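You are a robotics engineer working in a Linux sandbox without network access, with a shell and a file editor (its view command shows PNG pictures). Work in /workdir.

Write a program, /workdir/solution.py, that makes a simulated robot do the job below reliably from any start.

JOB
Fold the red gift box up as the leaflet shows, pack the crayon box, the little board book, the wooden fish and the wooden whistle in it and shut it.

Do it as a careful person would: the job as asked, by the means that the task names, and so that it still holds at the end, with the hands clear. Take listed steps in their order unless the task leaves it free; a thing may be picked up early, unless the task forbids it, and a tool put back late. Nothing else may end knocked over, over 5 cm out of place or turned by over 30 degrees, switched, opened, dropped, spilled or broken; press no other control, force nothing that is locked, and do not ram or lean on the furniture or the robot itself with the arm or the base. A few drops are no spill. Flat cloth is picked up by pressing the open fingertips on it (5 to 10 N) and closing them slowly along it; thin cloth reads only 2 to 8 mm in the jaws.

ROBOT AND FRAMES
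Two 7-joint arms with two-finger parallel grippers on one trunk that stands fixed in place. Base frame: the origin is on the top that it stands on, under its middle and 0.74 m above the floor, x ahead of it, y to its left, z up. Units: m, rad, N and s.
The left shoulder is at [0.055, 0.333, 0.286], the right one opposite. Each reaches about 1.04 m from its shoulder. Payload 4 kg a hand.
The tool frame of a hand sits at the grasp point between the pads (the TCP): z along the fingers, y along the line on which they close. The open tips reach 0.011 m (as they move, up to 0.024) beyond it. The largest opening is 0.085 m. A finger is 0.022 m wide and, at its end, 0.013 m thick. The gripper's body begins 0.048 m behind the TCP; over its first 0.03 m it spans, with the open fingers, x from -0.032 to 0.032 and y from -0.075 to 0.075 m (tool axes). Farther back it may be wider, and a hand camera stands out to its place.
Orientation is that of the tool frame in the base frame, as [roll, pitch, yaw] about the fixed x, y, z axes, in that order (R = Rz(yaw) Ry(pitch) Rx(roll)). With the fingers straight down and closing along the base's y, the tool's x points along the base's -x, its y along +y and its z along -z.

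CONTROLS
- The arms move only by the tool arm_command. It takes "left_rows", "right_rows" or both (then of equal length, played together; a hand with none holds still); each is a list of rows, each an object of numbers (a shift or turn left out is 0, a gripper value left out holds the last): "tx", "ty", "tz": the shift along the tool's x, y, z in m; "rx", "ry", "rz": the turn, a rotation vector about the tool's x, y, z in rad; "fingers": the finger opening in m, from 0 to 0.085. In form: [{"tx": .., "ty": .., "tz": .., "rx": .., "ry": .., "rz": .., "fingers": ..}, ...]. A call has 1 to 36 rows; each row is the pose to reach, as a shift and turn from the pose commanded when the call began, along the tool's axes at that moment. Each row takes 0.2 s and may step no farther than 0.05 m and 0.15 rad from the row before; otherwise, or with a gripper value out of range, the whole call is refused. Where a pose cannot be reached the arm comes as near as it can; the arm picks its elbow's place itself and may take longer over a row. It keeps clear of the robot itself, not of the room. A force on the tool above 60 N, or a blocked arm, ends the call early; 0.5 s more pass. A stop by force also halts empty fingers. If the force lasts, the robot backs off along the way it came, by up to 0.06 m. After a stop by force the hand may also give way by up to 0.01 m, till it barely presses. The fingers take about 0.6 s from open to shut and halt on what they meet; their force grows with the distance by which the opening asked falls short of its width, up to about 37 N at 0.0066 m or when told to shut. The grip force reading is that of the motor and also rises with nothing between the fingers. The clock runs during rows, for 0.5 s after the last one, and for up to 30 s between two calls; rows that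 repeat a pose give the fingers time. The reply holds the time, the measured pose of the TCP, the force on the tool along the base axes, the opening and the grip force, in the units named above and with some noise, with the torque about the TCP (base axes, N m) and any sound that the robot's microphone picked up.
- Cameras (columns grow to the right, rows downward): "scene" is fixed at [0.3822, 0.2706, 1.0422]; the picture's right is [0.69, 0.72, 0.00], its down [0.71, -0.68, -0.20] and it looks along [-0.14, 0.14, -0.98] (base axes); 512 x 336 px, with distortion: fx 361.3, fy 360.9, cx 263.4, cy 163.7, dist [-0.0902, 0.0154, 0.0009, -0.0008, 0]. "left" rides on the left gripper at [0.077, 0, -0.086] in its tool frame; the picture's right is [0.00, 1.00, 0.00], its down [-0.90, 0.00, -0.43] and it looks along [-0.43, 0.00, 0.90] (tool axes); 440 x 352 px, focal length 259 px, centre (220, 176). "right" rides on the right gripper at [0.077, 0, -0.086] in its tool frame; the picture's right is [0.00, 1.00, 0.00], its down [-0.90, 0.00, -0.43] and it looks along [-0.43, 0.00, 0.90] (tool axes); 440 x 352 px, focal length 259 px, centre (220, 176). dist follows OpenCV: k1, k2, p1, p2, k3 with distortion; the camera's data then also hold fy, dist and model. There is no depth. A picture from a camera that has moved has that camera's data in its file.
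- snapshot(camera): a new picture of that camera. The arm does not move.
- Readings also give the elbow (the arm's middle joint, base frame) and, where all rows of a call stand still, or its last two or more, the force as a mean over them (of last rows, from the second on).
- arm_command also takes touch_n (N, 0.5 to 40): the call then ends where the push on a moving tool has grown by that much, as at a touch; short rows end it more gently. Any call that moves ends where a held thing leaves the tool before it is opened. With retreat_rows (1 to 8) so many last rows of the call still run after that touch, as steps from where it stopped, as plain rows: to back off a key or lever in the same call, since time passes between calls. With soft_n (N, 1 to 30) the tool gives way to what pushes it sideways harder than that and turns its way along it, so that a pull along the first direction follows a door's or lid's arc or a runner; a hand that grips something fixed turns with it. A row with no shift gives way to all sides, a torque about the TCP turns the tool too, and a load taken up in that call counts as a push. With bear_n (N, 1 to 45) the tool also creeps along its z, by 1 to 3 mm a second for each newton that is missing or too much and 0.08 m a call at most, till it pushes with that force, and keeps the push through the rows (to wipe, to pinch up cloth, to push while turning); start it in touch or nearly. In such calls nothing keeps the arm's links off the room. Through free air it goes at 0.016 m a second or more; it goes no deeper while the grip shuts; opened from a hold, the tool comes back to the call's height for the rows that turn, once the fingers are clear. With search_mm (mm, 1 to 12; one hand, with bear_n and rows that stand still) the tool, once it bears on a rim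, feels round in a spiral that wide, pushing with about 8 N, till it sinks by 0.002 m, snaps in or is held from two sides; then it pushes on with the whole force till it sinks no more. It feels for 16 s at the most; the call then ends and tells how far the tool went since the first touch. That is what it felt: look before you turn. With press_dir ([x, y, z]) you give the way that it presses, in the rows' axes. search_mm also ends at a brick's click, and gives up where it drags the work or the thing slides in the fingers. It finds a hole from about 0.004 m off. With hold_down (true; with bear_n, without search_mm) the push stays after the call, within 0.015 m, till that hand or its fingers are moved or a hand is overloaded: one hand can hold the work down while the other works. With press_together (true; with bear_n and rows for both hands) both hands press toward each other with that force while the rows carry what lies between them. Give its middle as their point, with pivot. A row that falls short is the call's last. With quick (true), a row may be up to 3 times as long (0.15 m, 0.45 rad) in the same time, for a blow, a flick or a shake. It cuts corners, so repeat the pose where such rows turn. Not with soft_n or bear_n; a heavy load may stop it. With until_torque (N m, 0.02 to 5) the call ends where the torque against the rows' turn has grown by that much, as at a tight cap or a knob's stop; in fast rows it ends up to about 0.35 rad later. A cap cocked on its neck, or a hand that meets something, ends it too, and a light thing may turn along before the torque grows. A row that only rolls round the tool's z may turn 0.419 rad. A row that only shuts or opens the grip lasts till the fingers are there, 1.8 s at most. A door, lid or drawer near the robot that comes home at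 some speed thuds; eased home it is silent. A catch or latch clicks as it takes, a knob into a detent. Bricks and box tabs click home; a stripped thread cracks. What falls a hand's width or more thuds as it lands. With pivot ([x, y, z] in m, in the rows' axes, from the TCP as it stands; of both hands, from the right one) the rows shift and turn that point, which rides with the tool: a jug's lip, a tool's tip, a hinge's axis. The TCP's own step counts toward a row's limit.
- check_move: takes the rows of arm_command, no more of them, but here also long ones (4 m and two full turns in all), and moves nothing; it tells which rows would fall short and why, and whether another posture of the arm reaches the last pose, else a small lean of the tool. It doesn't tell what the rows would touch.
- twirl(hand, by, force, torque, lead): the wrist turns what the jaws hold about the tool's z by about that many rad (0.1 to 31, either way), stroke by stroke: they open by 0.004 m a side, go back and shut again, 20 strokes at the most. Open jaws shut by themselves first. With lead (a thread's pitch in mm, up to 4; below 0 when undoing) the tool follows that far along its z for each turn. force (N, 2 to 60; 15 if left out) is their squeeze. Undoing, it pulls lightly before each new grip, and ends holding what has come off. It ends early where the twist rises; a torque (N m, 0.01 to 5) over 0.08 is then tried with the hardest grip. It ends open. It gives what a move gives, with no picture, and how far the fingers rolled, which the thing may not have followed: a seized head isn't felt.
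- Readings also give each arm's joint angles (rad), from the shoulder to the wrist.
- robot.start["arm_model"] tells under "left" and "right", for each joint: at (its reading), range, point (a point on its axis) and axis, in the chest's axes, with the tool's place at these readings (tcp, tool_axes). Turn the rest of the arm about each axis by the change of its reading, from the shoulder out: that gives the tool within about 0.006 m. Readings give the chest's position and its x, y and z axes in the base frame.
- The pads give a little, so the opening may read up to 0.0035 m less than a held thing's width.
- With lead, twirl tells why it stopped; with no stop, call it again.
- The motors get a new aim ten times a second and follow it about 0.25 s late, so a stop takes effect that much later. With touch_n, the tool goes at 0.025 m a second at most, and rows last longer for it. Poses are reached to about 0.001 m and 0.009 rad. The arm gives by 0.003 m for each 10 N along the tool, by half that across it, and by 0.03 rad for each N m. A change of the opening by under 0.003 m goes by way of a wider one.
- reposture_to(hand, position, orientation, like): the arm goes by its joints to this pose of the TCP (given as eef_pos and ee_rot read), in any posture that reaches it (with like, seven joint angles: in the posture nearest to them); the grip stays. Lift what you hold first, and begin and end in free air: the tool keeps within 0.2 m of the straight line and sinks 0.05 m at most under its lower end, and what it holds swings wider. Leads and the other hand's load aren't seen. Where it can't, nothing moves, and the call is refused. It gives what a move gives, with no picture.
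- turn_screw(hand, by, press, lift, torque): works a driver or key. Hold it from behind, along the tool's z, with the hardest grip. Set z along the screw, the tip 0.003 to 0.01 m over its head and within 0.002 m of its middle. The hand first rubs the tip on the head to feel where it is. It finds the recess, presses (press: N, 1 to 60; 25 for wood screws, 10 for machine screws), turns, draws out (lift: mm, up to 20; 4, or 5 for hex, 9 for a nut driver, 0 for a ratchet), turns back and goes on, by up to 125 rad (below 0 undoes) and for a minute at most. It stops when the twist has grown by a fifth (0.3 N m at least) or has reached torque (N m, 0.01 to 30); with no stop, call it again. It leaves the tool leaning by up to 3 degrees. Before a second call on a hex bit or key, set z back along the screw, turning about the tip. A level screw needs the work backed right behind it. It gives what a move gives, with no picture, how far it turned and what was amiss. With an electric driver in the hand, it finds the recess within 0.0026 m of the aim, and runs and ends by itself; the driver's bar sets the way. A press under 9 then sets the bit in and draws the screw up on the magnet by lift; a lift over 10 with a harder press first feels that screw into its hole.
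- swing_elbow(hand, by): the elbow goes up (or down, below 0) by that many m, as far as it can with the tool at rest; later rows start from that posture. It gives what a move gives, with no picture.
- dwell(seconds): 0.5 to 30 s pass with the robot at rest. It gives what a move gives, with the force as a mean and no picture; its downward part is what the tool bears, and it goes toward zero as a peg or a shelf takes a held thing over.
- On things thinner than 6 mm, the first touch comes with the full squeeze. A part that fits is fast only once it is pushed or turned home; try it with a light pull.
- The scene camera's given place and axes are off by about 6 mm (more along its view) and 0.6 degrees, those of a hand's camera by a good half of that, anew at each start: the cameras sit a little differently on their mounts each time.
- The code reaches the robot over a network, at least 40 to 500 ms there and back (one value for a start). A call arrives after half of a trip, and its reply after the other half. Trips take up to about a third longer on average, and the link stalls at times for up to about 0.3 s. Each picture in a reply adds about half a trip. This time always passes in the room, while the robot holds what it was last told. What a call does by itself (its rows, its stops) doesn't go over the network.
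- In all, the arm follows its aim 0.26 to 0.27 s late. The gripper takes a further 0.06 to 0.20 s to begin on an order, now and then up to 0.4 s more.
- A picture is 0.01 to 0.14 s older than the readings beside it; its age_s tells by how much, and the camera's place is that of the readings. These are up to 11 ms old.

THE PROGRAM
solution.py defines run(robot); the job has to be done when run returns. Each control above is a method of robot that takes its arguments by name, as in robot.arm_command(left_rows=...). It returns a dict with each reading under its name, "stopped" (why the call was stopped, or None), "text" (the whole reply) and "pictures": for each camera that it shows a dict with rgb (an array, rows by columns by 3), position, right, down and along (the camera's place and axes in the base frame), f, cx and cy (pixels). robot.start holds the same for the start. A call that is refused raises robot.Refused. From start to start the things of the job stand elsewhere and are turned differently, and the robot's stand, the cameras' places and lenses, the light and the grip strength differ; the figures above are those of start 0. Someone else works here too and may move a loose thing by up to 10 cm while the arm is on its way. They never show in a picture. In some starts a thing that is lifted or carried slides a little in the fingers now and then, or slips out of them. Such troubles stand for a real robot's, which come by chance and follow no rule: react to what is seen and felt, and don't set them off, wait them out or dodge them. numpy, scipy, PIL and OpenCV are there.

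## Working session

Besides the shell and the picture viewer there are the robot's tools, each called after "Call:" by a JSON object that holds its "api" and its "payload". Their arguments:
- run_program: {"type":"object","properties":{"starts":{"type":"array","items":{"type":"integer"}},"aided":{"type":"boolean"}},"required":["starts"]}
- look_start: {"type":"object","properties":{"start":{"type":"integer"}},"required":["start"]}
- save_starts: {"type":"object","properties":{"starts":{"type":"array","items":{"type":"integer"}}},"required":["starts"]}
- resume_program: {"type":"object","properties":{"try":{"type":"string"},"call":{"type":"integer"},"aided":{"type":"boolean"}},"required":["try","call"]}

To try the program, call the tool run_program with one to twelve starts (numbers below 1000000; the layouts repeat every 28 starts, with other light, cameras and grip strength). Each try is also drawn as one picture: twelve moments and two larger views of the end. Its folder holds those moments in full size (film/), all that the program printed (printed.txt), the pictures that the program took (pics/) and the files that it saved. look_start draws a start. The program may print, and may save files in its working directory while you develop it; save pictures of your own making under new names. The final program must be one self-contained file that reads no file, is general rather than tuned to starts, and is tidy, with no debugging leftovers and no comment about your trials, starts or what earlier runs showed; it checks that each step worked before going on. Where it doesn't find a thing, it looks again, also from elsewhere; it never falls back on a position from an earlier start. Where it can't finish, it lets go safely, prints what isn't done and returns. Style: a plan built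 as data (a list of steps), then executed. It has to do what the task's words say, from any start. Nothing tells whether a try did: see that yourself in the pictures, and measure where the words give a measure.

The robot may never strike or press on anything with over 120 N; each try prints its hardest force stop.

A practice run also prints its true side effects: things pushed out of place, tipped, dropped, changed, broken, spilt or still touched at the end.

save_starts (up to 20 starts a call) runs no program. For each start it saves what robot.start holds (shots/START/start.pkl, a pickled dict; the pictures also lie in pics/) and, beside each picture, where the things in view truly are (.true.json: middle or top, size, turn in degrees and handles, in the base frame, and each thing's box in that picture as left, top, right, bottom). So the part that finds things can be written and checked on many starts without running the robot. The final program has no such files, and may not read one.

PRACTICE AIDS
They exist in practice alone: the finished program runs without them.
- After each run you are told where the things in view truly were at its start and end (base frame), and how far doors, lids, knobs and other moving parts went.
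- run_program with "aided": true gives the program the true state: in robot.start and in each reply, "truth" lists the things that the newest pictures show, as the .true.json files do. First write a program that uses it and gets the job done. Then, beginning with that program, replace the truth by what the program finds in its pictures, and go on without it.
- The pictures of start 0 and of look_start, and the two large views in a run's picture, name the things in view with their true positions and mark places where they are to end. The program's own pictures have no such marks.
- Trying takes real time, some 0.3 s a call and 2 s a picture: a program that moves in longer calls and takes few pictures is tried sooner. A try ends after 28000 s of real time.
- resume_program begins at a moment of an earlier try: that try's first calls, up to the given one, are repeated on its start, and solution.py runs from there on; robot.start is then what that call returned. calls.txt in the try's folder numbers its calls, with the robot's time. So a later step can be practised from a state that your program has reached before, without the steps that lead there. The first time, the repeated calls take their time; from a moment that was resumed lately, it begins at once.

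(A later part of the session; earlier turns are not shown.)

```bash
cd /workdir; cat parts/9a_job.py parts/9b_plan.py
```

```text
# ------------------------------------------------------------------------------------------------ the job
BOX_VIEWS = [view(0.04, lean, 0.39) for lean in (20, 8)]
TABLE_VIEWS = [view(0, lean, 0.43) for lean in (-12, 5)]
WELL_FITTED, TOY_SEEN, TOY_CLEAR = 0.75, 0.35, 0.48


def partly(before, after, part):
    """The angles of some creases part of the way from what they were."""
    return {name: before.get(name, 0) * (1 - part) + angle * part for name, angle in after.items()}


class Eyes:
    """What is known of the table and the things on it, and the looking that keeps it up to date."""

    def __init__(self, body):
        self.body = body
        self.room = Room(np.array([0.01 * X] + [arm.shoulder * (1, 1, 0) for arm in body.arm.values()]))
        self.planner = Planner(body.arm, self.room)
        self.lens = {hand: np.zeros(len(LENS_DOUBT)) for hand in HANDS}
        self.place, self.angles = None, {}
        self.toys, self.packed, self.last_seen = {}, {}, Place(0.3, 0, 0)
        self.overview, self.ours = [], []

    def note(self):
        self.room.put(self.place.point(card_points(self.angles)), [toy_points(*toy) for toy in self.toys.items()])

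    def rest(self, hand, avoid):
        """Take a hand up and away from some balls of the other arm, if there is a way."""
        for _, pose in self.planner.rests(hand, self.body.aim[hand], avoid):
            with suppress(Blocked):
                return self.body.travel(hand, pose, self.room)

    def make_room(self, hand, way):
        """Take the other hand out of the way of these poses, as far as it can go."""
        idle, arm = other(hand), self.body.arm[hand]
        balls = arm.along(*arrays(way + [self.body.aim[hand]]))[1]
        if gap(balls[:-1], self.body.balls(idle)).min() < 0.05:
            self.rest(idle, balls)

    def photograph(self, hand):
        posts = [post + z * Z for post in self.room.posts for z in np.arange(0.02, 0.4, 0.04)]
        fingers = np.concatenate([finger_ends(self.body.pose(hand), back) for back in (0.004, 0.014, 0.024)])
        balls = np.r_[posts, fingers, self.body.balls(other(hand)), self.body.balls(hand)[OUTER:]]
        radii = np.r_[np.full(len(posts), 0.046), np.full(len(fingers), 0.007), RADII, RADII[OUTER:]]
        return Picture(self.body.picture(hand), self.lens[hand], balls, radii)

    def photograph_at(self, target, poses, hands=HANDS, dislike=np.zeros_like):
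        for hand, pose in self.planner.viewpoints(target, poses, hands, dislike):
            with suppress(Blocked):
                self.make_room(hand, [shifted(pose, ahead * pose.R @ SIGHT) for ahead in (0, 0.1, 0.2)])
                self.body.travel(hand, opened(pose, self.body.aim[hand].opening), self.room)
                return self.photograph(hand)
        raise Blocked("no hand can look there")

    def look_round(self):
        """Lift the hands where they are and turn their cameras all round."""
        for hand in HANDS:
            p, R, _ = self.body.aim[hand]
            self.body.move(hand, [Pose(vec(p[0], p[1], max(p[2], 0.34)), R, OPEN)])
        for hand in HANDS:
            start = self.body.aim[hand]
            roll = np.degrees(self.body.arm[hand].chart(start)[2])
            for goal in np.linspace(130, -130, 5) * (1 if roll > 0 else -1):
                self.body.move(hand, [start._replace(R=turn(Z, goal - roll) @ start.R)])
                self.overview.append(self.photograph(hand))

    def sweep(self, near):
        """Pictures of one part of the table after another, the nearest to a point first."""
        spots = grid((-0.1, -0.9), (0.6, 0.91), 0.3).reshape(-1, 3)
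        for spot in [near] + sorted(spots[self.room.inside(spots) > -0.05], key=lambda spot: norm(spot - near)):
            with suppress(Blocked):
                yield self.photograph_at(spot, TABLE_VIEWS)

    def spot_card(self, pictures):
        """Seek the card about the largest patch of red that the pictures agree on."""
        red, views = share(pictures, self.room.points, [picture.card for picture in pictures])
        patches, _ = ndimage.label((red > 0.5) & (self.room.inside(self.room.points) > -0.15))
        sizes = np.bincount(patches.ravel(), minlength=2)[1:]
        if sizes.max() < 100:
            return None
        middle = self.room.points[patches == 1 + sizes.argmax()].mean(0)
        place, _, quality = fit_card(pictures, search_card(pictures, middle, 0.12, self.angles), self.angles, {})
        return place if quality > 0.4 else None

    def seek_card(self, near):
        pictures = []
        for picture in self.sweep(near):
            pictures.append(picture)
            place = self.spot_card(pictures)
            if place:
                return place
        raise Failed("the box was not found")

    def in_box(self, points):
        return (np.abs(self.place.local(points)[..., :2]) < (0.09, 0.055)).all(-1)

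    def spot_toy(self, pictures, name, near, radius, least=TOY_CLEAR):
        """Seek a toy on the table within some distance of a point: roughly at first, then closely."""
        masks = [picture.gay for picture in pictures], [picture.coloured(TOYS[name].hues) for picture in pictures]
        card = cKDTree(self.place.point(card_points(self.angles, rims=False)))
        for cell, turn_step in ((0.004, 15), (0.001, 3)):
            points = grid(near - radius - 0.05, near + radius + 0.05, cell)
            handicap = (self.room.inside(points) < 0.012) + 0.2 * norm(points - near) + (norm(points - near) > radius)
            handicap += self.in_box(points) | (card.query(points, distance_upper_bound=0.02)[0] < 0.014)
            place, score = search_toy(pictures, *masks, name, points, handicap, turn_step)
            near, radius = place.p, 0.012
        return place if score > least else None

    def map_others(self):
        self.ours += [toy_points(*toy) for toy in self.toys.items()]
        self.room.find_others(self.overview, np.concatenate(self.ours))
        self.note()

    def survey(self):
        """Find the table, the card, the toys and what else is there, and learn how the cameras sit."""
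        self.look_round()
        self.room.outline_table(self.overview)
        self.place = self.spot_card(self.overview) or self.seek_card(0.3 * X)
        self.place = fit_card(self.overview, self.place, {}, {}, list(self.lens.values()))[0]
        self.ours = [self.place.point(card_points({}))]
        toys = {name: self.spot_toy(self.overview, name, self.place.p, 0.75, TOY_SEEN) for name in TOYS}
        self.toys = {name: place for name, place in toys.items() if place}
        self.map_others()
        near = []
        for hand in HANDS * 2:
            sides = [np.degrees(np.arctan2(*-picture.axes[1::-1, 1])) for picture in near[-2:-1]]
            near.append(self.photograph_at(self.place.p, BOX_VIEWS + TABLE_VIEWS, [hand], lambda a: sum(cos(a - side) for side in sides)))
        self.overview += near
        self.place, _, quality = fit_card(self.overview, self.place, {}, {}, list(self.lens.values()))
        if quality < WELL_FITTED:
            raise Failed("the card does not look as expected")
        self.map_others()

    def box_pictures(self, side):
        """Two pictures of the box, from a side (an angle in its frame) and from the opposite one, if the arms allow."""
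        yaw = self.place.numbers[2] + side
        first = self.photograph_at(self.place.p, BOX_VIEWS, HANDS, lambda a: 0.6 * sin(a - yaw) ** 2)
        side = np.degrees(np.arctan2(*(first.position - self.place.p)[1::-1]))
        return [first, self.photograph_at(self.place.p, BOX_VIEWS, HANDS, lambda a: 0.3 * sin(a - yaw) ** 2 + 1.5 * (1 + cos(a - side)))]

    def look(self, guesses=({},), side=0):
        """Find the box anew. Gives the angles measured under that guess at its creases which suits the pictures best."""
        for attempt in range(3):
            pictures, fits = self.box_pictures(side), []
            for guess in guesses:
                angles = {**self.angles, **guess}
                doubts = {name: 15 if name in guess else 5 if name in angles else 1 for name in CREASES}
                fit = fit_card(pictures, self.place, angles, doubts)
                if max([fit[2]] + [found[3] for found in fits]) < WELL_FITTED:
                    refit = fit_card(pictures, search_card(pictures, self.place.p, 0.14, angles), angles, doubts)
                    fit = max(fit, refit, key=lambda found: found[2])
                fits.append((mismatch(pictures, *fit[:2]), *fit))
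            _, place, angles, quality = min(fits, key=lambda found: found[0])
            rivals = [{**angles, **{name: found[2][name] for name in guess}} for found, guess in zip(fits, guesses)]
            angles = min(rivals, key=lambda rival: mismatch(pictures, place, rival) + 150 * (rival is not rivals[0]))
            moved, self.place = norm(place.p - self.place.p), place if quality > 0.4 else self.seek_card(self.place.p)
            self.note()
            if quality > WELL_FITTED and moved < 0.06:
                return angles
        raise Failed("the box does not look as expected")

    def check_box(self, hand):
        """A picture from where a hand is has to agree with the box's place."""
        place, _, quality = fit_card([self.photograph(hand)], self.place, self.angles, dict.fromkeys(self.angles, 5), (), 0.002)
        if quality < 0.5 or norm(place.p - self.place.p) > 0.008 or abs(wrap(place.numbers[2] - self.place.numbers[2])) > 2.5:
            raise Failed("the box is not where it was")

    def obstacles(self, name):
        """The points of the box and of the toys on the table but one."""
        return cKDTree(np.concatenate([self.place.point(card_points(self.angles))]
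                                      + [toy_points(*toy) for toy in self.toys.items() if toy[0] != name]))

    def forget(self, name):
        self.last_seen = self.toys.pop(name, self.last_seen)
        self.note()

    def find_toy(self, name):
        """Look for a toy where it was last seen, then all over the table."""
        self.forget(name)
        for picture in self.sweep(self.last_seen.p):
            place = self.spot_toy([picture], name, picture.position * (1, 1, 0), 0.4)
            if place:
                self.toys[name] = place
                return self.map_others()
        raise Failed(f"the {name} was not found")

    def toy_from(self, hand, name):
        """Find a toy anew, from where a hand is if it can be seen from there. Gives whether it could."""
        place = self.spot_toy([self.photograph(hand)], name, self.toys[name].p, 0.03)
        if place is None:
            self.find_toy(name)
            return False
        self.toys[name] = place
        self.note()
        return True

    def toy_in_box(self, name):
        """Whether a toy is seen in the box: beside the packed ones, where glare may pale it, or on top of them."""
        self.look()
        box = self.place
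        floor = grid(box.p - 0.13, box.p + 0.13, 0.001, THICK)
        taken = cKDTree(np.concatenate([[X], *(toy_points(*toy) for toy in self.packed.items())])[:, :2])
        crowded = taken.query(box.local(floor)[..., :2], distance_upper_bound=0.02)[0] < TOYS[name].width / 2 - 0.003
        for side in (-90, -20, -160):
            picture = self.photograph_at(box.p, TABLE_VIEWS, HANDS, lambda a: 0.3 * (1 - cos(a - box.numbers[2] - side)))
            colour = picture.coloured(TOYS[name].hues)
            patch = morph(colour, cv2.MORPH_CLOSE, 5)
            searches = [(~picture.red, colour | (picture.saturation < 0.3), floor, crowded), (patch, patch, floor + TOY_HEIGHT * Z, 0)]
            for mask, own, points, handicap in searches:
                place, score = search_toy([picture], [mask], [own], name, points, 1.0 * ~self.in_box(points) + handicap, 3)
                if score > TOY_CLEAR:
                    self.packed[name] = Place(*box.local(place.p)[:2], place.numbers[2] - box.numbers[2])
                    return True
        return False


class Job:
    """The steps of the job. Each looks whether it has worked, and raises Failed if not."""

    def __init__(self, robot):
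        self.body = Body(robot)
        self.eyes = Eyes(self.body)
        self.room, self.planner = self.eyes.room, self.eyes.planner
        self.holder, self.unfolded, self.jammed = None, {}, False

    def survey(self, step, again):
        self.eyes.survey()

    def approach(self, hand, way, carrying=False):
        self.eyes.make_room(hand, way)
        self.body.travel(hand, way[0], self.room, carrying)

    def nip(self, hand):
        if not 0.001 < self.body.grip(hand, 0.0) < 0.007:
            raise Failed("the card is not between the fingers")

    def lower(self, hand, pose):
        if self.body.feel(hand, pose):
            raise Failed("the fingers met something on their way down")

    def take_hold(self, hand, hold):
        above, pose = self.eyes.place.way(hold.way)
        self.holder = hand
        self.body.travel(hand, above, self.room)
        if hold.verb == "stop":
            return self.body.move(hand, [pose], 0.01)
        self.eyes.check_box(hand)
        if hold.verb == "press":
            return self.body.press(hand, pose, hold.amount)
        self.body.move(hand, [drawn_back(pose, 0.05)])
        self.lower(hand, pose)
        self.nip(hand)
        if hold.amount:
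            self.body.move(hand, [opened(raised(pose, -hold.amount), 0.0)])

    def leave_hold(self, hand, hold):
        above, pose = self.eyes.place.way(hold.way)
        if hold.verb == "pinch":
            self.body.move(hand, [opened(pose, 0.0)])
            self.body.grip(hand, pose.opening)
        self.body.move(hand, [above])

    def slide(self, hand, hold, places):
        """Take the box by its front wall and slide it through some places."""
        way = [place.pose(opened(raised(hold.way[1], 0.0003), 0.0)) for place in places]
        self.eyes.make_room(hand, self.eyes.place.way(hold.way) + way)
        self.take_hold(hand, hold)
        try:
            self.body.move(hand, way, 0.02, carrying=True)
        finally:
            self.eyes.place = places[int(np.argmin([self.body.miss(hand, pose) for pose in way]))]
            self.eyes.note()
        self.leave_hold(hand, hold)

    def drag(self, hand, hold, places):
        """Press on the flat card and draw it toward some places. It follows by two thirds of the fingers' travel."""
        by = 1.5 * (places[:4][-1].p - self.eyes.place.p)
        way = [shifted(pose, -by / 6) for pose in self.eyes.place.way(hold.way)]
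        self.approach(hand, way + [shifted(way[1], by)])
        self.body.drag(hand, way[1], by, 10)
        self.eyes.place = places[:4][-1]

    def clear_way(self, states, rate):
        """Plan as if no toys lay on the table, and set aside those that the box would meet. Gives the step's cost then."""
        eyes = self.eyes
        self.room.put(eyes.place.point(card_points(eyes.angles)), [])
        cost, legs = self.planner.destination(eyes.place, eyes.angles, states, rate)
        eyes.note()
        if legs is None:
            raise Failed("no place for the box suits the arms")
        places = [eyes.place] + [place for leg in legs for place in leg[2]]
        track = cKDTree(np.concatenate([place.point(card_points(eyes.angles)) for place in places]))
        in_the_way = [name for name, toy in eyes.toys.items() if track.query(toy_points(name, toy))[0].min() < 0.04]
        while in_the_way:
            name = min(in_the_way, key=self.awkwardness)
            in_the_way.remove(name)
            try:
                self.carry(name, lambda takings: self.planner.setting_aside(name, takings, eyes.obstacles(name), track), self.put_on_table)
            finally:
                self.let_go()
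                eyes.find_toy(name)
        return cost

    def bring_box(self, states, rate):
        """Bring the box to where a step suits the arms. Gives the way of doing the step there."""
        hoped = 0.0
        for attempt in range(10):
            here = self.eyes.place.numbers[None]
            cost, choices = rate(here)
            if cost[0] + self.planner.lying(here, states)[0] < hoped + 0.2:
                return choices[0]
            hoped, legs = self.planner.destination(self.eyes.place, self.eyes.angles, states, rate)
            if legs == []:
                return choices[0]
            if legs is None:
                hoped = self.clear_way(states, rate)
            elif legs[0][1].verb == "press":
                self.drag(*legs[0])
            else:
                for leg in legs:
                    self.slide(*leg)
            self.eyes.look()
        raise Failed("the box could not be brought to a place that suits the arms")

    def dip(self, hand, way):
        """Reach down past the table's edge and go on along a way."""
        touch = self.body.feel(hand, way[0])
        if touch:
            self.room.widen(finger_ends(touch).mean(0))
            raise Failed("the fingers met something at the table's edge")
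        self.body.move(hand, way[1:], 0.01)

    def make(self, move, folding):
        """One move of a stroke."""
        body, hand, place = self.body, folding.worker, self.eyes.place
        way = place.way(move.way)
        if move.verb == "go":
            body.move(hand, way, move.amount)
        if move.verb == "stay":
            body.wait(move.amount)
        if move.verb == "nip":
            self.nip(hand)
        if move.verb == "lower":
            self.lower(hand, way[0])
        if move.verb == "dip":
            self.dip(hand, way)
        if move.verb == "prise":
            beyond = body.push(hand, *way[:2], move.amount)
            body.move(hand, [shifted(pose, beyond) for pose in way[2:]], 0.02)
        if move.verb == "seat":
            self.jammed = norm(body.force(hand)) > move.amount
        if move.verb == "click":
            for pose in way:
                if not body.clicked:
                    body.move(hand, [pose], move.amount)
        if move.verb == "hold":
            self.take_hold(other(hand), folding.hold)

    def perform(self, folding, resting):
        worker, holder, place = folding.worker, other(folding.worker), self.eyes.place
        held_late = any(move is HOLD for move in folding.strokes[0])
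        if not held_late:
            self.eyes.make_room(holder, place.way(folding.hold.way))
            self.take_hold(holder, folding.hold)
        for stroke in folding.strokes:
            way = place.way(poses_of(stroke))
            if held_late:
                self.eyes.make_room(worker, way)
            self.body.travel(worker, way[0], self.room)
            for move in stroke:
                self.make(move, folding)
        self.eyes.angles.update(resting)
        self.eyes.note()
        self.eyes.make_room(holder, place.way(folding.hold.way))
        self.leave_hold(holder, folding.hold)

    def folded_right(self, step, before, after):
        """Look whether the creases of a fold rest where they should."""
        guesses = [partly(before, after, part) for part in (1, 0.5, 0)]
        guesses += [{**after, name: before.get(name, 0)} for name in step.furthest if len(step.furthest) > 1]
        angles = self.eyes.look(guesses, step.seen_from)
        done = all(abs(angles[name] - angle) < step.tolerance for name, angle in step.resting.items())
        self.eyes.angles.update(after if done else {name: angles[name] for name in after})
        self.eyes.note()
        return done and not self.jammed and (self.body.clicked or not step.clicks)

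    def fold(self, step, again):
        if not again:
            self.unfolded, self.body.clicked = dict(self.eyes.angles), False
        before, after = self.unfolded, {**step.resting, **step.besides}
        if again and self.folded_right(step, before, after):
            return
        states = [{**before, **partly(before, step.furthest, part)} for part in (0, 0.1, 0.3, 0.6, 1)]
        self.perform(self.bring_box(states, lambda places: self.planner.folding(places, step.methods)), after)
        if not self.folded_right(step, before, after):
            raise Failed("the card did not " + ("lock" if step.clicks else "stay folded"))

    def takings(self, name):
        return self.planner.taking(self.eyes.toys[name].numbers[None], name, self.eyes.obstacles(name))

    def awkwardness(self, name):
        return min(cost[0] for cost in self.takings(name).values())

    def free_toy(self, name):
        """While a toy lies where no hand takes it up well, draw it away by its top, as long as it follows."""
        for attempt in range(8):
            toy, awkward = self.eyes.toys[name], self.awkwardness(name)
            if awkward < 0.5:
                break
            cost, hand, way, by = self.planner.drawing(toy, name, self.eyes.obstacles(name))
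            if awkward < min(NEVER, cost / 2) or cost > NEVER / 2:
                break
            self.approach(hand, way + [shifted(way[1], by)])
            self.body.drag(hand, way[1], by, 5)
            self.eyes.toys[name] = Place(*toy.numbers + by / 2)
            self.eyes.find_toy(name)
            if awkward < NEVER and norm(self.eyes.toys[name].p - toy.p) < norm(by) / 4:
                break
        if self.awkwardness(name) > NEVER:
            raise Failed(f"the {name} lies out of the hands' reach")

    def aim_at_toy(self, name, choose):
        """Bring a hand over a toy, till its picture agrees with the aim. choose gives the best way of carrying it, and its cost."""
        hand = None
        for attempt in range(5):
            cost, choice = choose(self.takings(name))
            if cost > NEVER:
                break
            way = self.eyes.toys[name].way(grasp_way(choice.grasp))
            if hand == choice.hand and self.body.miss(hand, way[0]) < 0.025:
                return choice
            self.approach(choice.hand, way)
            hand = choice.hand if self.eyes.toy_from(choice.hand, name) else None
        raise Failed(f"the {name} is not where it can be taken up")

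    def holds(self, hand, name):
        return -0.008 < self.body.opening(hand) - TOYS[name].width < 0.005

    def put_down(self, hand, name, way, early=1.0):
        """Feel down a way with a toy and let go, unless the toy meets something too early. Gives whether it was let go."""
        above, pose = (opened(pose, 0.0) for pose in way)
        self.body.move(hand, [above], carrying=True)
        if not self.holds(hand, name):
            raise Failed(f"the {name} slipped out of the fingers")
        touch = self.body.feel(hand, raised(pose, -0.002))
        if touch and touch.p[2] > pose.p[2] + early and self.holds(hand, name):
            self.body.move(hand, [above], carrying=True)
            return False
        self.body.grip(hand, TOYS[name].width + 0.006)
        self.body.move(hand, [opened(above, TOYS[name].width + 0.006)], 0.015)
        return True

    def put_on_table(self, hand, name, way):
        self.approach(hand, [opened(pose, 0.0) for pose in way], carrying=True)
        self.eyes.last_seen = Place(*way[1].p[:2], 0)
        self.put_down(hand, name, way)

    def put_in_box(self, hand, name, way):
        box = self.eyes.place
        self.approach(hand, box.way([opened(pose, 0.0) for pose in way]), carrying=True)
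        self.eyes.check_box(hand)
        for shift in slot_shifts(name, self.eyes.packed):
            if self.put_down(hand, name, box.way([shifted(pose, shift) for pose in way]), 0.007):
                return
        raise Failed(f"the {name} met something on its way into the box")

    def carry(self, name, choose, put):
        """Take a toy up and put it somewhere. If that fails while it is still held, put it back."""
        hand, grasp, way = self.aim_at_toy(name, choose)
        above, pose = self.eyes.toys[name].way(grasp_way(grasp))
        self.body.move(hand, [above, drawn_back(pose, 0.03)])
        self.lower(hand, pose)
        self.body.grip(hand, 0.0)
        if not self.holds(hand, name):
            raise Failed(f"the {name} is not between the fingers")
        self.eyes.forget(name)
        try:
            self.body.move(hand, [opened(above, 0.0)], 0.02, carrying=True)
            put(hand, name, way)
        except Failed:
            if self.holds(hand, name):
                self.put_on_table(hand, name, [above, pose])
            raise

    def pack(self, step, again):
        def choose(takings):
            costs, choices = self.planner.packing(self.eyes.place.numbers[None], takings)
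            return costs[0], choices[0]

        name = step.toy
        if again and name not in self.eyes.toys and self.eyes.toy_in_box(name):
            return
        self.eyes.find_toy(name)
        self.free_toy(name)
        takings = self.takings(name)
        self.bring_box([self.eyes.angles], lambda places: self.planner.packing(places, takings))
        self.carry(name, choose, self.put_in_box)
        if not self.eyes.toy_in_box(name):
            raise Failed(f"the {name} is not seen in the box")

    def let_go(self):
        """Open the fingers a little and draw each hand back out of the work, the holding one last."""
        for hand in sorted(HANDS, key=lambda hand: hand == self.holder):
            pose = self.body.pose(hand)
            try:
                if pose.p[2] < 0.24:
                    self.body.grip(hand, min(pose.opening + 0.02, OPEN))
                    self.body.move(hand, [drawn_back(self.body.aim[hand], 0.1)], 0.015)
            except Failed as trouble:
                print(f"Letting go: {trouble}")

    def stand_back(self):
        """Take the hands up and away from each other, for a fresh start."""
        for hand in HANDS:
            try:
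                self.eyes.rest(hand, self.body.balls(other(hand)))
            except Failed as trouble:
                print(f"Standing back: {trouble}")


# ------------------------------------------------------------------------------------------------ the plan
Step = namedtuple("Step", "name action toy methods furthest resting besides tolerance seen_from clicks", defaults=[None] * 8)
SIDE_NAMES = {1: "right", -1: "left"}
ATTEMPTS = 4


def fold(name, methods, furthest, resting, besides=(), tolerance=20, seen_from=0, clicks=False):
    """A fold: the ways of doing it, how far its creases are bent, the angles at which they and others then rest."""
    return Step(name, Job.fold, None, methods, furthest, resting, dict(besides), tolerance, seen_from, clicks)


def both(crease, angle):
    return {(crease, side): angle for side in SIDES}


PLAN = [
    Step("find the things", Job.survey),
    fold("raise the front wall", [front_wall(u) for u in (0.035, -0.035, 0.07, -0.07)], {"front": 150}, {"front": 86}, both("front ear", -10)),
    fold("raise the back wall", [back_wall(side) for side in SIDES], {"back": 150}, {"back": 84}, both("back ear", -16)),
    *[fold(f"fold the {SIDE_NAMES[side]} ears in", [ears(side)], {("front ear", side): 90, ("back ear", side): 90},
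           {("front ear", side): 89, ("back ear", side): 89}, tolerance=30, seen_from=90) for side in SIDES],
    *[fold(f"roll the {SIDE_NAMES[side]} wall over its ears and lock it", [side_wall(side, side == SIDES[0])], {("outer", side): 90},
           {("outer", side): 90, ("top", side): 82, ("inner", side): 98}, {"front": 90, "back": 88}, clicks=True) for side in SIDES],
    *[Step(f"pack the {name}", Job.pack, name) for name in TOYS],
    *[fold(f"fold the lid's {SIDE_NAMES[side]} wing", [wing(side)], {("wing", side): 90}, {("wing", side): 93}) for side in SIDES],
    fold("fold the tuck flap", [tuck_flap(side) for side in SIDES], {"tuck": 110}, {"tuck": 68}),
    fold("shut the lid", [lid()], {"lid": 90}, {"lid": 91, "tuck": 89}, tolerance=15),
]


def carry_out(job, step):
    for attempt in range(ATTEMPTS):
        try:
            step.action(job, step, attempt > 0)
            return True
        except Failed as trouble:
            print(f"Could not {step.name}: {trouble}")
            job.let_go()
            if attempt:
                job.stand_back()
    return False


def run(robot):
    job = Job(robot)
    for number, step in enumerate(PLAN):
        if not carry_out(job, step):
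            print("Not done: " + "; ".join(step.name for step in PLAN[number:]))
            return
    print("The box is folded, packed and shut.")
```

```bash
cd /workdir; cat parts/7_strokes.py parts/8_planner.py
```

```text
# ------------------------------------------------------------------------------------------------ strokes
# A stroke is a list of moves of the working hand, in the box's frame. Creases spring back, so each is bent well past
# its place and held there. A way of doing a fold offers several holds for the other hand and several variants of
# each stroke; which of them suit the arms depends on where the box lies.
Move = namedtuple("Move", "verb way amount")
Method = namedtuple("Method", "holds strokes")
NIP = Move("nip", [], None)
HOLD = Move("hold", [], None)
LID_HINGE, LID_LENGTH = vec(0, 0.062, 0.0605), 0.114


def go(way, step=0.045):
    return Move("go", way, step)


def stay(seconds):
    return Move("stay", [], seconds)


def poses_of(stroke):
    return [pose for move in stroke for pose in move.way]


def blend(x, xs, *tables):
    return [np.interp(x, xs, table) for table in tables]


def pinch_hold(u, camera, lean=0, down=0.0, height=0.034):
    """The front wall in the jaws. Unless told otherwise, the fingertips stay above the packed toys."""
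    pose = opened(tips(vec(u, -0.059, height), tool(camera * X, np.sign(u) * X, lean)), 0.034)
    return Move("pinch", [drawn_back(pose, 0.11), pose], down)


def pinch_holds(side, spots, **more):
    return [pinch_hold(-side * u, camera, lean, **more) for camera in SIDES for u, lean in spots]


def press_hold(point, camera_side, toward, lean, newtons):
    """The open fingertips pressed on flat card."""
    pose = tips(point + (THICK + 0.011 * sin(lean)) * Z, tool(camera_side, toward, lean), 0.06)
    return Move("press", [raised(pose, 0.12), pose], newtons)


def beside(crease, out, camera, far, high, lean=0.0):
    """The shut fingertips' inner edge so far out from a crease and so high."""
    return tips(crease + far * out + high * Z, tool(camera * out, out, lean), edge=-camera)


def behind(hinge, out, fold, radius, angle, R, half_width=0.00625):
    """The shut fingertips on the back of a panel that has turned by an angle from one direction toward another."""
    push = fold * cos(angle) - out * sin(angle)
    standoff = 0.0015 + abs(0.011 * R[:, 0] @ push) + abs(half_width * R[:, 1] @ push)
    return tips(hinge + radius * (out * cos(angle) + fold * sin(angle)) - standoff * push, R)


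def liftings(crease, out, camera, length, preload):
    """Two ways to raise a flat flap to 60 degrees: from underneath where it overhangs the table, or by pressing on its edge."""
    def at(far, high, lean=30):
        return beside(crease, out, camera, far, high, lean)

    under, pressed, clear = length - 0.012, length - preload, length + 0.012
    arc = [at((pressed - a * 4e-5) * cos(a), pressed * sin(a), np.interp(a, [0, 40, 70], [0, 8, 30])) for a in range(5, 61, 5)]
    return [[go([at(clear, 0.11), at(clear, 0.02)]), Move("dip", [at(clear, -0.026), at(under, -0.024)], None),
             go([at(under * cos(a), under * sin(a)) for a in range(0, 61, 10)], 0.02)],
            [go([at(clear, 0.09, 0), at(clear, 0.03, 0)]), Move("lower", [at(clear, 0.0015, 0)], None),
             Move("prise", [at(clear, -0.0005, 0), at(pressed, -0.0005, 0), *arc], 6.5)]]


def bent_over(crease, out, radius, angle, lean, camera=1):
    return beside(crease, out, camera, radius * cos(angle) + 0.0015 * sin(angle), radius * sin(angle) + 0.0015 * (1 - cos(angle)), lean)


def front_wall(u):
    """Lift the edge by pressing on it till it stays off the table, do so again from lower down, and push the wall far over."""
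    crease = vec(u, -0.059, 0)

    def stroke(camera, lean):
        def way(*spots):
            return [beside(crease, -Y, camera, *spot) for spot in spots]

        def lift(*angles):
            return way((0.068, -0.001), *[(0.0475 * cos(a), 0.061 * sin(a) - 0.001) for a in angles])

        over = [bent_over(crease, -Y, 0.047, a, np.interp(a, [90, 150], [8, lean]), camera) for a in range(90, 151, 10)]
        return [go(way((0.068, 0.09), (0.068, 0.03))), Move("lower", way((0.068, 0.0015)), None),
                go(lift(0, 5, 10, 20, 27) + way((0.064, 0.026), (0.068, 0.015)), 0.004),
                go(lift(0, 5, 10, 20, 35) + way((0.03, 0.038), (0.015, 0.043), (0.0015, 0.047, 8)), 0.004),
                go(over[1:]), stay(25), go(over[::-1] + way((0.02, 0.05), (0.02, 0.11)))]

    holds = [press_hold(vec(u, 0.035 + 0.035 * abs(cos(a)), 0), camera * heading(a), heading(a), lean, 38)
             for a in range(0, 181, 30) for camera in SIDES for lean in (0, 15, 30)]
    return Method(holds, [[stroke(1, 20), stroke(1, 32), stroke(-1, 32)]])


def back_wall(side):
    """Lift the lid by the edge of its tuck flap, slide down its back and push the wall far over."""
    crease, middle = vec(side * 0.05, 0.059, 0), vec(0, 0.059, 0)
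    lift = [beside(crease, Y, 1, 0.2 * cos(a), 0.2 * sin(a), np.interp(a, [70, 120], [32, 10])) for a in range(70, 121, 10)]
    over = [bent_over(middle, Y, r, a, 10) for r, a in ((0.1, 116), (0.048, 116), (0.048, 126), (0.048, 140), (0.048, 154))]
    away = [beside(middle, Y, 1, far, high, 25) for far, high in ((0.03, 0.05), (0.08, 0.08), (0.1, 0.15))]
    strokes = [[*lifting, go(lift + over), stay(30), go(over[:0:-1] + away)] for lifting in liftings(crease, Y, 1, 0.2263, 0.0035)]
    holds = [press_hold(vec(side * 0.185, 0, 0), camera * side * X, side * X, lean, 30) for camera, lean in ((1, 15), (-1, 28))]
    return Method(holds, [strokes])


def ears(side):
    """Push the back ear and the front ear of one side round toward each other."""
    def sideways(angle):
        return heading(angle) * vec(side, 1, 1)

    def back(a):
        camera, lean, toward = blend(a, [-25, 0, 30, 60, 90, 120, 155], [-25, -30, -40, -60, -80, -90, -90],
                                     [40, 35, 30, 24, 19, 19, 22], [-25, -35, -55, -80, -90, -90, -90])
        R = tool(sideways(camera), sideways(toward), lean)
        return behind(vec(side * 0.095, 0.059, 0.03), side * X, -Y, np.interp(a, [0, 60], [0.049, 0.04]), a, R)

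    def front(a):
        return behind(vec(side * 0.095, -0.059, 0.042), side * X, Y, 0.036, a, tool(-Y), 0.014)

    def stroke(way):
        start, end = shifted(way[0], vec(side * 0.03, 0, 0.01)), shifted(way[7], vec(side * 0.03, 0, 0.02))
        return [go([raised(start, 0.05), start] + way), stay(10), go(way[:6:-1] + [end, raised(end, 0.04)])]

    return Method(pinch_holds(side, [(0.06, 0), (0.06, 10)], height=0.024),
                  [[stroke([back(a) for a in np.linspace(-38, 155, 13)])], [stroke([front(a) for a in np.linspace(-35, 155, 13)])]])


def side_wall(side, first):
    """Lift the side flap, push its inner wall over the ears, roll it down in the jaws, and slide or press its tabs home.

    Till the first of these walls holds it, the back wall sags under the lid's weight, and is pushed upright beforehand.
    """
    crease, out = vec(side * 0.0982, 0, 0), side * X

    def jaws(*spans):
        return [tips(vec(side * (inner + outer) / 2, -0.015, z), tool(-Y), outer - inner) for inner, outer, z in spans]

    def stroke(camera, lifting):
        way = [beside(crease, out, camera, 0.102 * cos(a), 0.102 * sin(a), 30) for a in (70, 80)]
        way += [behind(vec(side * 0.095, 0, 0.06), out, Z, 0.042, a, tool(camera * out, out, np.interp(a, [90, 150], [22, 0])))
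                for a in range(95, 171, 15)]
        return [*lifting, go(way, 0.02),
                go(jaws(*[(0.06, outer, 0.076) for outer in (0.06, 0.077, 0.094, 0.111, 0.128)], (0.06, 0.128, 0.056)), 0.008),
                go(jaws((0.06, 0.114, 0.055), (0.06, 0.1005, 0.054), (0.058, 0.1005, 0.046), (0.06, 0.1005, 0.034), (0.064, 0.1005, 0.022), (0.07, 0.1005, 0.014),
                        (0.077, 0.1, 0.012), (0.084, 0.1, 0.012)), 0.004),
                go(jaws((0.0945, 0.0955, 0.012))), stay(3), go(jaws((0.0915, 0.0985, 0.012))),
                Move("click", jaws((0.0915, 0.0985, 0.002), (0.087, 0.103, 0.012), (0.0945, 0.0955, 0.016), (0.0945, 0.0955, 0.002)), 0.003),
                go(jaws((0.08, 0.11, 0.012))), go(jaws((0.08, 0.11, 0.085))),
                Move("click", jaws(*[(0.09, 0.09, z) for z in (0.085, 0.066, 0.06, 0.057, 0.054)]), 0.003), go(jaws((0.08, 0.11, 0.1)))]

    def righting(camera):
        way = [tips(vec(side * 0.125, v, z), tool(camera * out, out, 8)) for v, z in ((0.14, 0.24), (0.14, 0.135), (0.1, 0.135), (0.062, 0.135))]
        return [go(way[:3]), go(way[3:], 0.008), stay(1), go([way[2]], 0.004), go([shifted(way[2], 0.06 * out)])]

    rolls = [stroke(camera, lifting) for camera in SIDES for lifting in liftings(crease, out, camera, 0.1231, 0.0045)]
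    return Method(pinch_holds(side, [(0.06, 0), (0.06, 10)], down=0.002, height=0.024), [[righting(camera) for camera in SIDES]] * first + [rolls])


def twisting(way, keep):
    """Nip a flap from above, turn it along a way and let go part of the way back."""
    start, end = opened(way[0], 0.04), opened(way[keep], 0.04)
    return [go([drawn_back(start, 0.06), start]), NIP, go(way), go(way[:keep - 1:-1]), go([end]), go([drawn_back(end, 0.05)])]


def wing(side):
    """Break the wing's crease by a twist, then squeeze the wing flat on the lid with the jaws from the side."""
    def twist(pitch):
        hinge, turns = vec(side * 0.087, 0.06, 0.136), turn(Z, -side * np.linspace(0, 100, 11))
        return [tips(hinge + T @ vec(side * 0.031, 0, 0), T @ tool(side * X, side * X, pitch)) for T in turns]

    def jaws(*spots):
        R = tool(-side * X, side * X, 45)
        return [tips(vec(side * (0.087 + out), 0.062 + front + opening / 2, z), R, opening, 1) for out, front, z, opening in spots]

    inward = jaws((0.07, -0.018, 0.15, 0.045), (0.05, -0.018, 0.112, 0.045), (0.028, -0.024, 0.112, 0.045), (0.012, -0.033, 0.112, 0.045),
                  (-0.006, -0.034, 0.112, 0.045), (-0.018, -0.027, 0.112, 0.033), (-0.024, -0.016, 0.112, 0.019),
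                  (-0.024, -0.009, 0.112, 0.0115))
    outward = jaws((-0.02, -0.062, 0.112, 0.075), (0.05, -0.062, 0.16, 0.075))
    squeezes = [[go(flip(inward), 0.008), stay(8), go(flip(outward))] for flip in (list, spun)]
    return Method(pinch_holds(side, [(0.025, 10), (0.025, 20), (0.04, 10)], down=0.0015),
                  [[twisting(twist(15), 7), twisting(spun(twist(30)), 7)], squeezes])


def on_lid(u, lid, radius):
    """A point on the outer face of the lid when it has swung forward by an angle."""
    return vec(u, np.interp(lid, [0, 30], [0.063, 0.0585]), LID_HINGE[2]) + turn(X, lid) @ vec(0, 0.0015, radius)


def on_tuck(u, lid, tuck, depth):
    return on_lid(u, lid, LID_LENGTH) - turn(X, lid) @ vec(0, 0.0015, 0) + turn(X, lid + tuck) @ vec(0, 0.0015, depth)


def spanning(camera, rear, front, opening):
    """Open jaws with one fingertip at each point."""
    lean = np.degrees(np.arctan2(rear[2] - front[2], rear[1] - front[1]))
    return tips((rear + front) / 2, tool(camera * X, -Y, lean), opening)


def astride(u, camera, lid, tuck, depth, opening):
    """Open jaws over the ridge between the lid and its tuck flap: one fingertip on each."""
    front, foot, up = on_tuck(u, lid, tuck, depth), on_lid(u, lid, 0), turn(X, lid) @ Z
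    radius = (front - foot) @ up
    radius -= np.sqrt(max(opening ** 2 - norm(front - foot - radius * up) ** 2, 0))
    return spanning(camera, foot + radius * up, front, opening)


def pushing_tuck(u, camera, angles):
    return [tips(on_tuck(u, -6, tuck, 0.034) + 0.018 * Y, tool(camera * X), 0.036) for tuck in angles]


def tuck_flap(side):
    """Break the tuck flap's crease by a twist, then bend it down between the open fingertips."""
    def twist(camera, lean):
        turns = [(turn(X, 2 - 13 * t), turn(X, 2 + 65 * t)) for t in np.linspace(0, 1, 9)]
        return [tips(LID_HINGE + side * 0.035 * X + LID_LENGTH * lid @ Z + 0.018 * tuck @ Z, tuck @ tool(camera * X, X, side * lean))
                for lid, tuck in turns]

    def bend(camera):
        way = pushing_tuck(side * 0.03, camera, (20, 40, 60, 80, 95))
        deep = [astride(side * 0.03, camera, -4, tuck, depth, 0.036) for tuck, depth in ((112, 0.0345), (120, 0.0335))]
        return [go([raised(way[0], 0.04)] + way + deep, 0.008), stay(5), go([way[3], way[2], raised(way[2], 0.05)], 0.01)]

    return Method(pinch_holds(side, [(0.06, 0), (0.06, 10)], down=0.0015),
                  [[twisting(twist(camera, lean), 5) for camera in SIDES for lean in (0, 25)], [bend(camera) for camera in SIDES]])


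def lid():
    """Swing the lid down with its tuck flap kept bent, so that it enters the box, while the other hand backs the box."""
    def stroke(camera):
        take = pushing_tuck(0, camera, (60, 80, 95))
        take += [astride(0, camera, angle, 112, 0.0345, 0.036) for angle in (-4, 0, 12, 24)]
        swing = [astride(0, camera, *spot) for spot in ((30, 112, 0.036, 0.042), (42, 113, 0.035, 0.05), (52, 114, 0.034, 0.05),
                                                        (60, 114, 0.033, 0.05), (66, 113, 0.032, 0.05), (72, 110, 0.03, 0.05))]
        shut = [spanning(camera, on_lid(0, angle, 0.064), on_lid(0, angle, 0.064) - opening * turn(X, dip) @ Y, opening)
                for angle, opening, dip in ((73, 0.062, 5), (74, 0.075, 0), (80, 0.075, 0), (85, 0.075, 0), (90, 0.075, 0), (93, 0.075, 0))]
        return [go([raised(take[0], 0.04)] + take, 0.008), HOLD, go(swing, 0.008), go(shut[:1], 0.008), go(shut[1:2], 0.008),
                go(shut[2:], 0.005), stay(10), Move("seat", [], 8), go([raised(shut[-1], 0.01)], 0.005), go([raised(shut[-1])])]

    stop = tips(vec(0, 0.061, 0.045), tool(Y, Y, 40), 0.06, -1)
    return Method([Move("stop", [shifted(stop, vec(0, 0.06, 0.02)), stop], None)], [[stroke(camera) for camera in SIDES]])


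Slot = namedtuple("Slot", "u v yaws lean")
SLOTS = {"crayon box": Slot(-0.052, 0.006, [-90], 15), "board book": Slot(0.005, 0.02, [-90], 15),
         "wooden fish": Slot(0.057, 0.022, [-90], 15), "wooden whistle": Slot(0.027, -0.03, [0, 180], 0)}
TOY_BOUNDS = vec(-0.0755, -0.0425), vec(0.0755, 0.0555)  # within these the toys leave room for the fingers and the flaps
Grasp = namedtuple("Grasp", "name turn")


def grasps(name):
    square = np.ptp(TOYS[name].outline[:, 0]) < TOYS[name].width + 0.005
    return [Grasp(name, angle) for angle in range(0, 360, 90 if square else 180)]


def grasp_way(grasp):
    """From above to the grip on a toy, in the toy's frame."""
    width, R = TOYS[grasp.name].width, turn(Z, grasp.turn) @ tool(X, X, SLOTS[grasp.name].lean)
    pose = opened(tips(0.01 * Z, R, width), min(width + 0.024, OPEN))
    return [drawn_back(pose, 0.1), pose]


def slot_ways(grasp):
    """The ways from above the box to a toy just over its floor, where the knuckles still clear the walls."""
    slot, outline, ways = SLOTS[grasp.name], TOYS[grasp.name].outline, []
    for yaw in slot.yaws:
        middle = turn(Z, yaw - grasp.turn) @ (outline.min(0) + outline.max(0)) / 2
        pose = raised(Place(slot.u - middle[0], slot.v - middle[1], yaw - grasp.turn).pose(grasp_way(grasp)[1]), THICK + 0.006)
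< truncated lines 268-297 >
...035) for camera in SIDES]
DRAG_GRIPS = [(hand, press_hold(0 * Z, heading(a), heading(a), lean, None)) for hand in HANDS for a in range(0, 360, 60) for lean in (0, 25)]
Folding = namedtuple("Folding", "worker hold strokes")
Packing = namedtuple("Packing", "hand grasp way")


def penalty(value, least, wanted):
    """Nothing from the value wanted up, 1 at the least that will do, and more than NEVER below that."""
    lack = np.maximum(wanted - value, 0) / (wanted - least)
    return NEVER * (lack > 1) + np.minimum(lack, 3) ** 2


def bit_by_bit(rate, places):
    """A rating of many places, worked out for a part of them at a time. Each part begins with the first place."""
    return np.concatenate([rate(np.r_[places[:1], part])[1:] for part in np.array_split(places, 1 + len(places) // 1000)])


def amid(obstacles, balls):
    """The cost of how near an arm, but for its fingers, comes to some points and to the table."""
    distance = np.minimum(obstacles.query(balls[:, :, 3:], distance_upper_bound=0.1)[0], balls[:, :, 3:, 2])
    return penalty((distance - RADII[3:]).min((1, 2)), -0.003, 0.02)


def view(height, lean, distance):
    """The pose that shows a point at some height over a frame's middle, from the frame's +x side."""
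    R = tool(X, X, lean)
    return Pose(height * Z - R @ (distance * SIGHT + CAMERA), R, OPEN)


def best_first(options):
    """Those of some options, each led by its cost, that can be done."""
    return [option[1:] for option in sorted(options, key=lambda option: option[0]) if option[0] < NEVER]


def all_round(point, step=15):
    return np.array([(point[0], point[1], yaw) for yaw in range(-180, 180, step)])


class Planner:
    """Rates ways for the arms and places for the box. Places come as arrays (n, 3) of x, y and yaw."""

    def __init__(self, arm, room):
        self.arm, self.room = arm, room

    def effort(self, hand, places, way):
        """How ill a way suits an arm at each place of the way's frame, and the arm's balls along it."""
        P, R = way_at_places(places, thinned(way, 0.03, 0.25))
        slack, balls = self.arm[hand].along(P, R)
        free = np.minimum(self.arm[hand].from_trunk(balls), self.room.from_others(balls) - RADII)
        return penalty(slack.min(1), 0.08, 0.5) + penalty(free.min((1, 2)), 0.004, 0.04), balls

    def work(self, hand, places, way):
        """The same for a way at the box, where the fingers should keep off the toys on the table."""
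        cost, balls = self.effort(hand, places, way)
        return cost + 3 * (1 - self.room.from_toys(balls[:, :, :3]).min((1, 2)) / 0.06) ** 2, balls

    def lying(self, places, states):
        """How ill the card lies at each place while its creases go through some states. The first place will do."""
        def judged(value, least, wanted):
            return penalty(value, min(least, value[0] - 0.002) if len(states) == 1 else least, wanted)

        local = np.concatenate([card_points(angles)[::2] for angles in states])
        points, first = at_places(places, local), len(local) // len(states)
        weight = at_places(places, np.array([card_points(angles, rims=False).mean(0) for angles in states] + [0 * Z]))
        standing = np.concatenate([points[:, local[:, 2] > 0.008, :2], points[:, :1, :2] + 9], 1)
        from_posts = np.min([norm(standing - post[:2]).min(1) for post in self.room.posts], 0) - POST_RADIUS
        overhang = np.maximum(-self.room.inside(points[:, :first]), 0).max(1)
        return (judged(self.room.inside(weight).min(1), 0.035, 0.09) + judged(from_posts, 0.0, 0.03) + 2 * overhang
                + judged(self.room.from_others(points).min(1), 0.008, 0.04)
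                + judged(self.room.from_toys(np.maximum(points[:, :first], (-9, -9, TOY_HEIGHT))).min(1), 0.012, 0.05))

    def folding(self, places, methods):
        """At each place, the cost of the best way of doing a fold, and that way."""
        best, choices = np.full(len(places), np.inf), [None] * len(places)
        for method in methods:
            for worker in HANDS:
                strokes = [[self.stroke(worker, places, stroke) for stroke in variants] for variants in method.strokes]
                for hold in method.holds:
                    cost, holding = self.work(other(worker), places, hold.way)
                    cost += penalty(self.room.inside(at_places(places, hold.way[-1].p[None]))[:, 0], 0.0, 0.04)
                    picks = []
                    for variants in strokes:
                        costs = np.array([cost + alone for alone, _ in variants])
                        for together, (_, balls) in zip(costs, variants):
                            fit = together < np.minimum(best, NEVER)
                            together[fit] += penalty(gap(balls[fit], holding[fit, -1:]).min((1, 2)), 0.011, 0.03)
                        cost = costs.min(0)
                        picks.append(costs.argmin(0))
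                    for k in np.flatnonzero(cost < best):
                        best[k] = cost[k]
                        choices[k] = Folding(worker, hold, [variants[pick[k]] for variants, pick in zip(method.strokes, picks)])
        return best, choices

    def stroke(self, hand, places, stroke):
        """The cost of a stroke, and the arm's balls along that part of it during which the other hand holds."""
        cost, balls = self.work(hand, places, poses_of(stroke))
        for k, move in enumerate(stroke):
            if move.verb == "lower":
                from_edge = self.room.inside(at_places(places, finger_ends(move.way[-1]))).max(1) + 0.01
                cost += 1.0 + penalty(np.abs(from_edge), 0.02, 0.035)
            if move.verb == "dip":
                cost += penalty(-self.room.inside(at_places(places, finger_ends(move.way[-1]))).max(1), 0.012, 0.035)
            if move.verb == "hold":
                balls = self.effort(hand, places, stroke[k - 1].way[-1:] + poses_of(stroke[k:]))[1]
        return cost, balls

    def taking(self, places, name, obstacles):
        """For each hand and grasp, the cost of taking up a toy at each of some places, amid obstacles."""
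        costs = {}
        for grasp in grasps(name):
            way = grasp_way(grasp)
            p, R, opening = way[1]
            fingers = np.array([p + R @ vec(x, side * (opening / 2 + 0.005), reach(opening) - 0.006) for x in (-0.006, 0.006) for side in SIDES])
            for hand in HANDS:
                cost, balls = self.effort(hand, places, way)
                cost += penalty(obstacles.query(at_places(places, fingers))[0].min(1), 0.007, 0.02)
                costs[hand, grasp] = cost + amid(obstacles, balls)
        return costs

    def drawing(self, toy, name, obstacles):
        """The best way to draw a toy by its top to where it is easily taken up: the cost, hand, way and shift."""
        shifts = np.array([[length * heading(a) for length in np.arange(0, 0.31, 0.03)] for a in range(0, 360, 20)])
        places = (toy.numbers + shifts).reshape(-1, 3)
        points = at_places(places, rim(TOYS[name].outline, 0.015)[0] + 0.008 * Z)
        from_posts = norm(points[:, :, None] - self.room.posts).min((1, 2)) - POST_RADIUS
        track = sum(penalty(value, min(least, value[0] - 0.004), wanted) for value, least, wanted in (
            (self.room.inside(points).min(1), 0.02, 0.05), (from_posts, 0, 0.02), (self.room.from_others(points).min(1), 0.01, 0.04),
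            (obstacles.query(points)[0].min(1), 0.004, 0.025)))
        ending = np.min(list(self.taking(places, name, obstacles).values()), 0).reshape(shifts.shape[:2]) + norm(shifts)
        options = []
        for a, camera, lean, outward in product(range(0, 360, 30), SIDES, (10, 25, 40, 52), (0, 1)):
            way = on_toy(name, heading(a), camera, lean, outward)
            for hand in HANDS:
                cost, balls = self.effort(hand, places, way)
                cost += track + amid(obstacles, balls) + 0.3 * outward
                cost = (np.maximum.accumulate(cost.reshape(ending.shape), 1) * 0.5 + 2 * ending)[:, 1:]
                options.append((cost.min(), hand, toy.way(way), shifts[:, 1:].reshape(-1, 3)[cost.argmin()]))
        return min(options, key=lambda option: option[0])

    def packing(self, places, takings):
        """At each place of the box, the cost of the best way of putting a toy in, and that way."""
        best, choices = np.full(len(places), np.inf), [None] * len(places)
        for (hand, grasp), taking in takings.items():
            for way in slot_ways(grasp):
                cost = taking + self.effort(hand, places, way)[0]
                for k in np.flatnonzero(cost < best):
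                    best[k], choices[k] = cost[k], Packing(hand, grasp, way)
        return best, choices

    def setting_aside(self, name, takings, obstacles, track):
        """The cost of the best way of moving a toy to a bare part of the table away from a track, and that way."""
        spots = self.room.points[::3, ::3].reshape(-1, 3)
        from_track = track.query(spots)[0]
        free = np.minimum.reduce([self.room.inside(spots) - 0.015, self.room.from_others(spots), obstacles.query(spots)[0], from_track - 0.02])
        cramped = penalty(free, 0.055, 0.085) + penalty(from_track, 0, 0.3) + NEVER * (norm(spots) > 0.9)
        roomy = np.argsort(cramped)[:80]
        places = np.concatenate([all_round(spot, 30) for spot in spots[roomy]])
        options = []
        for (hand, grasp), cost in self.taking(places, name, obstacles).items():
            cost += takings[hand, grasp] + np.repeat(cramped[roomy], 12)
            options.append((cost.min(), Packing(hand, grasp, Place(*places[cost.argmin()]).way(grasp_way(grasp)))))
        return min(options, key=lambda option: option[0])

    def viewpoints(self, target, poses, hands, dislike):
        """The hands and poses from which a point on the table is best seen. dislike rates the sides seen from."""
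        options, places = [], all_round(target)
        for pose in poses:
            sight = at_places(places, np.linspace(0, 1, 8)[:, None] * (pose.p + pose.R @ CAMERA))
            hidden = np.maximum(0.18 - norm(sight[:, :, None, :2] - self.room.posts[:, :2]).min((1, 2)), 0) / 0.09
            for hand in hands:
                cost = self.effort(hand, places, [pose])[0] + hidden ** 2 + dislike(places[:, 2])
                options.append((cost.min(), hand, Place(*places[cost.argmin()]).pose(pose)))
        return best_first(options)

    def rests(self, hand, now, avoid):
        """Poses high over the table, near the present one, in which an arm keeps away from the other's balls."""
        places, options = all_round(self.arm[hand].shoulder), []
        poses = [Pose(vec(far, 0, 0.34), tool(X), now.opening) for far in (0.24, 0.32, 0.42, 0.52)]
        barriers = np.cumsum(self.effort(hand, places, poses[:1])[0] > NEVER)
        beyond = barriers != barriers[np.argmin(np.abs(places[:, 2] - np.degrees(self.arm[hand].chart(now)[4])))]
        for pose in poses:
            cost, balls = self.effort(hand, places, [pose])
            cost += np.interp(gap(balls, avoid).min((1, 2)), [-0.2, 0.0, 0.02, 0.08], [6, 3.5, 0.65, 0])
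            cost += 0.3 * norm(balls[:, 0, 0] - now.p) + 0.5 * (1 - cos(places[:, 2])) + 1.5 * beyond
            options += [(cost[k], hand, Place(*places[k]).pose(pose)) for k in np.argsort(cost)[:2]]
        return best_first(options)

    def destination(self, place, angles, states, rate):
        """Where the box is best brought for a step: the cost of the step there, and the legs of the way, if there is one.

        Each leg is a hand, its hold and places. The box is slid by its front wall; flat card is dragged and not turned.
        """
        x, y, yaw = place.numbers
        grips, turns = (SLIDE_GRIPS, np.arange(0, 360, 10)) if angles.get("front", 0) > 60 else (DRAG_GRIPS, vec(0))
        xs, ys = (at + 0.025 * np.arange(np.floor((low - at) / 0.025), (high - at) / 0.025 + 1)
                  for at, low, high in ((x, min(x, 0.1), max(x, 0.55)), (y, min(y, -0.5), max(y, 0.6))))
        lattice = np.stack(np.meshgrid(xs, ys, yaw + turns, indexing="ij"), -1)
        order = np.argsort(norm(lattice - place.numbers).ravel())
        order = order[(self.room.inside(lattice.reshape(-1, 3)[order] * (1, 1, 0)) > 0.03) | (order == order[0])]
        lying = bit_by_bit(lambda part: self.lying(part, [angles]), lattice.reshape(-1, 3)[order])
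        order, lying = order[lying < NEVER], lying[lying < NEVER]
        places, count = lattice.reshape(-1, 3)[order], len(order)
        graph = self.slide_graph(grips, np.unravel_index(order, lattice.shape[:3]), lattice.shape[:3], places, lying)
        costs, before = dijkstra(graph, indices=0, return_predecessors=True)
        bound = costs[:count] + lying
        best, goal = NEVER, None
        for part in np.array_split(np.argsort(bound), 1 + count // 250):
            part = part[bound[part] < best]
            if len(part):
                total = costs[part] + self.lying(places[part], states)
                part, total = part[total < best], total[total < best]
            if len(part):
                total += rate(places[part])[0]
                best, goal = min((best, goal), (total.min(), part[total.argmin()]), key=lambda pair: pair[0])
        if goal is None:
            return NEVER, None
        legs, best = [], best - costs[goal]
        while goal != 0:
            if goal < count:
                legs.insert(0, (*grips[before[goal] // count - 1], []))
            else:
                legs[0][2].insert(0, Place(*places[goal % count]))
            goal = before[goal]
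        return best, legs

    def slide_graph(self, grips, cells, shape, places, lying):
        """Nodes for the box at each place: free, and then in each of the grips. Edges for gripping and for sliding."""
        count = len(places)
        number = np.full(np.add(shape, (1, 1, 0)), -1)
        number[cells] = np.arange(count)
        edges = []
        for layer, (hand, hold) in enumerate(grips, 1):
            cost = bit_by_bit(lambda part: self.work(hand, part, hold.way)[0], places) + lying
            here = np.flatnonzero(cost < NEVER)
            edges += [(here, here + layer * count, (0.15 if hold.verb == "pinch" else 0.3) + 0.1 * cost[here]),
                      (here + layer * count, here, np.full(len(here), 1e-6))]
            for step in np.indices((3, 3, 3)).reshape(3, -1).T - 1:
                there = number[cells[0][here] + step[0], cells[1][here] + step[1], (cells[2][here] + step[2]) % shape[2]]
                free = (there >= 0) & (cost[there] < NEVER) & step.any() & (abs(step[2]) < shape[2])
                edges.append((here[free] + layer * count, there[free] + layer * count, 0.012 * norm(step) * (1 + 3 * cost[there[free]])))
        tails, heads, lengths = (np.concatenate(column) for column in zip(*edges))
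        return csr_matrix((lengths, (tails, heads)), shape=((len(grips) + 1) * count,) * 2)
```

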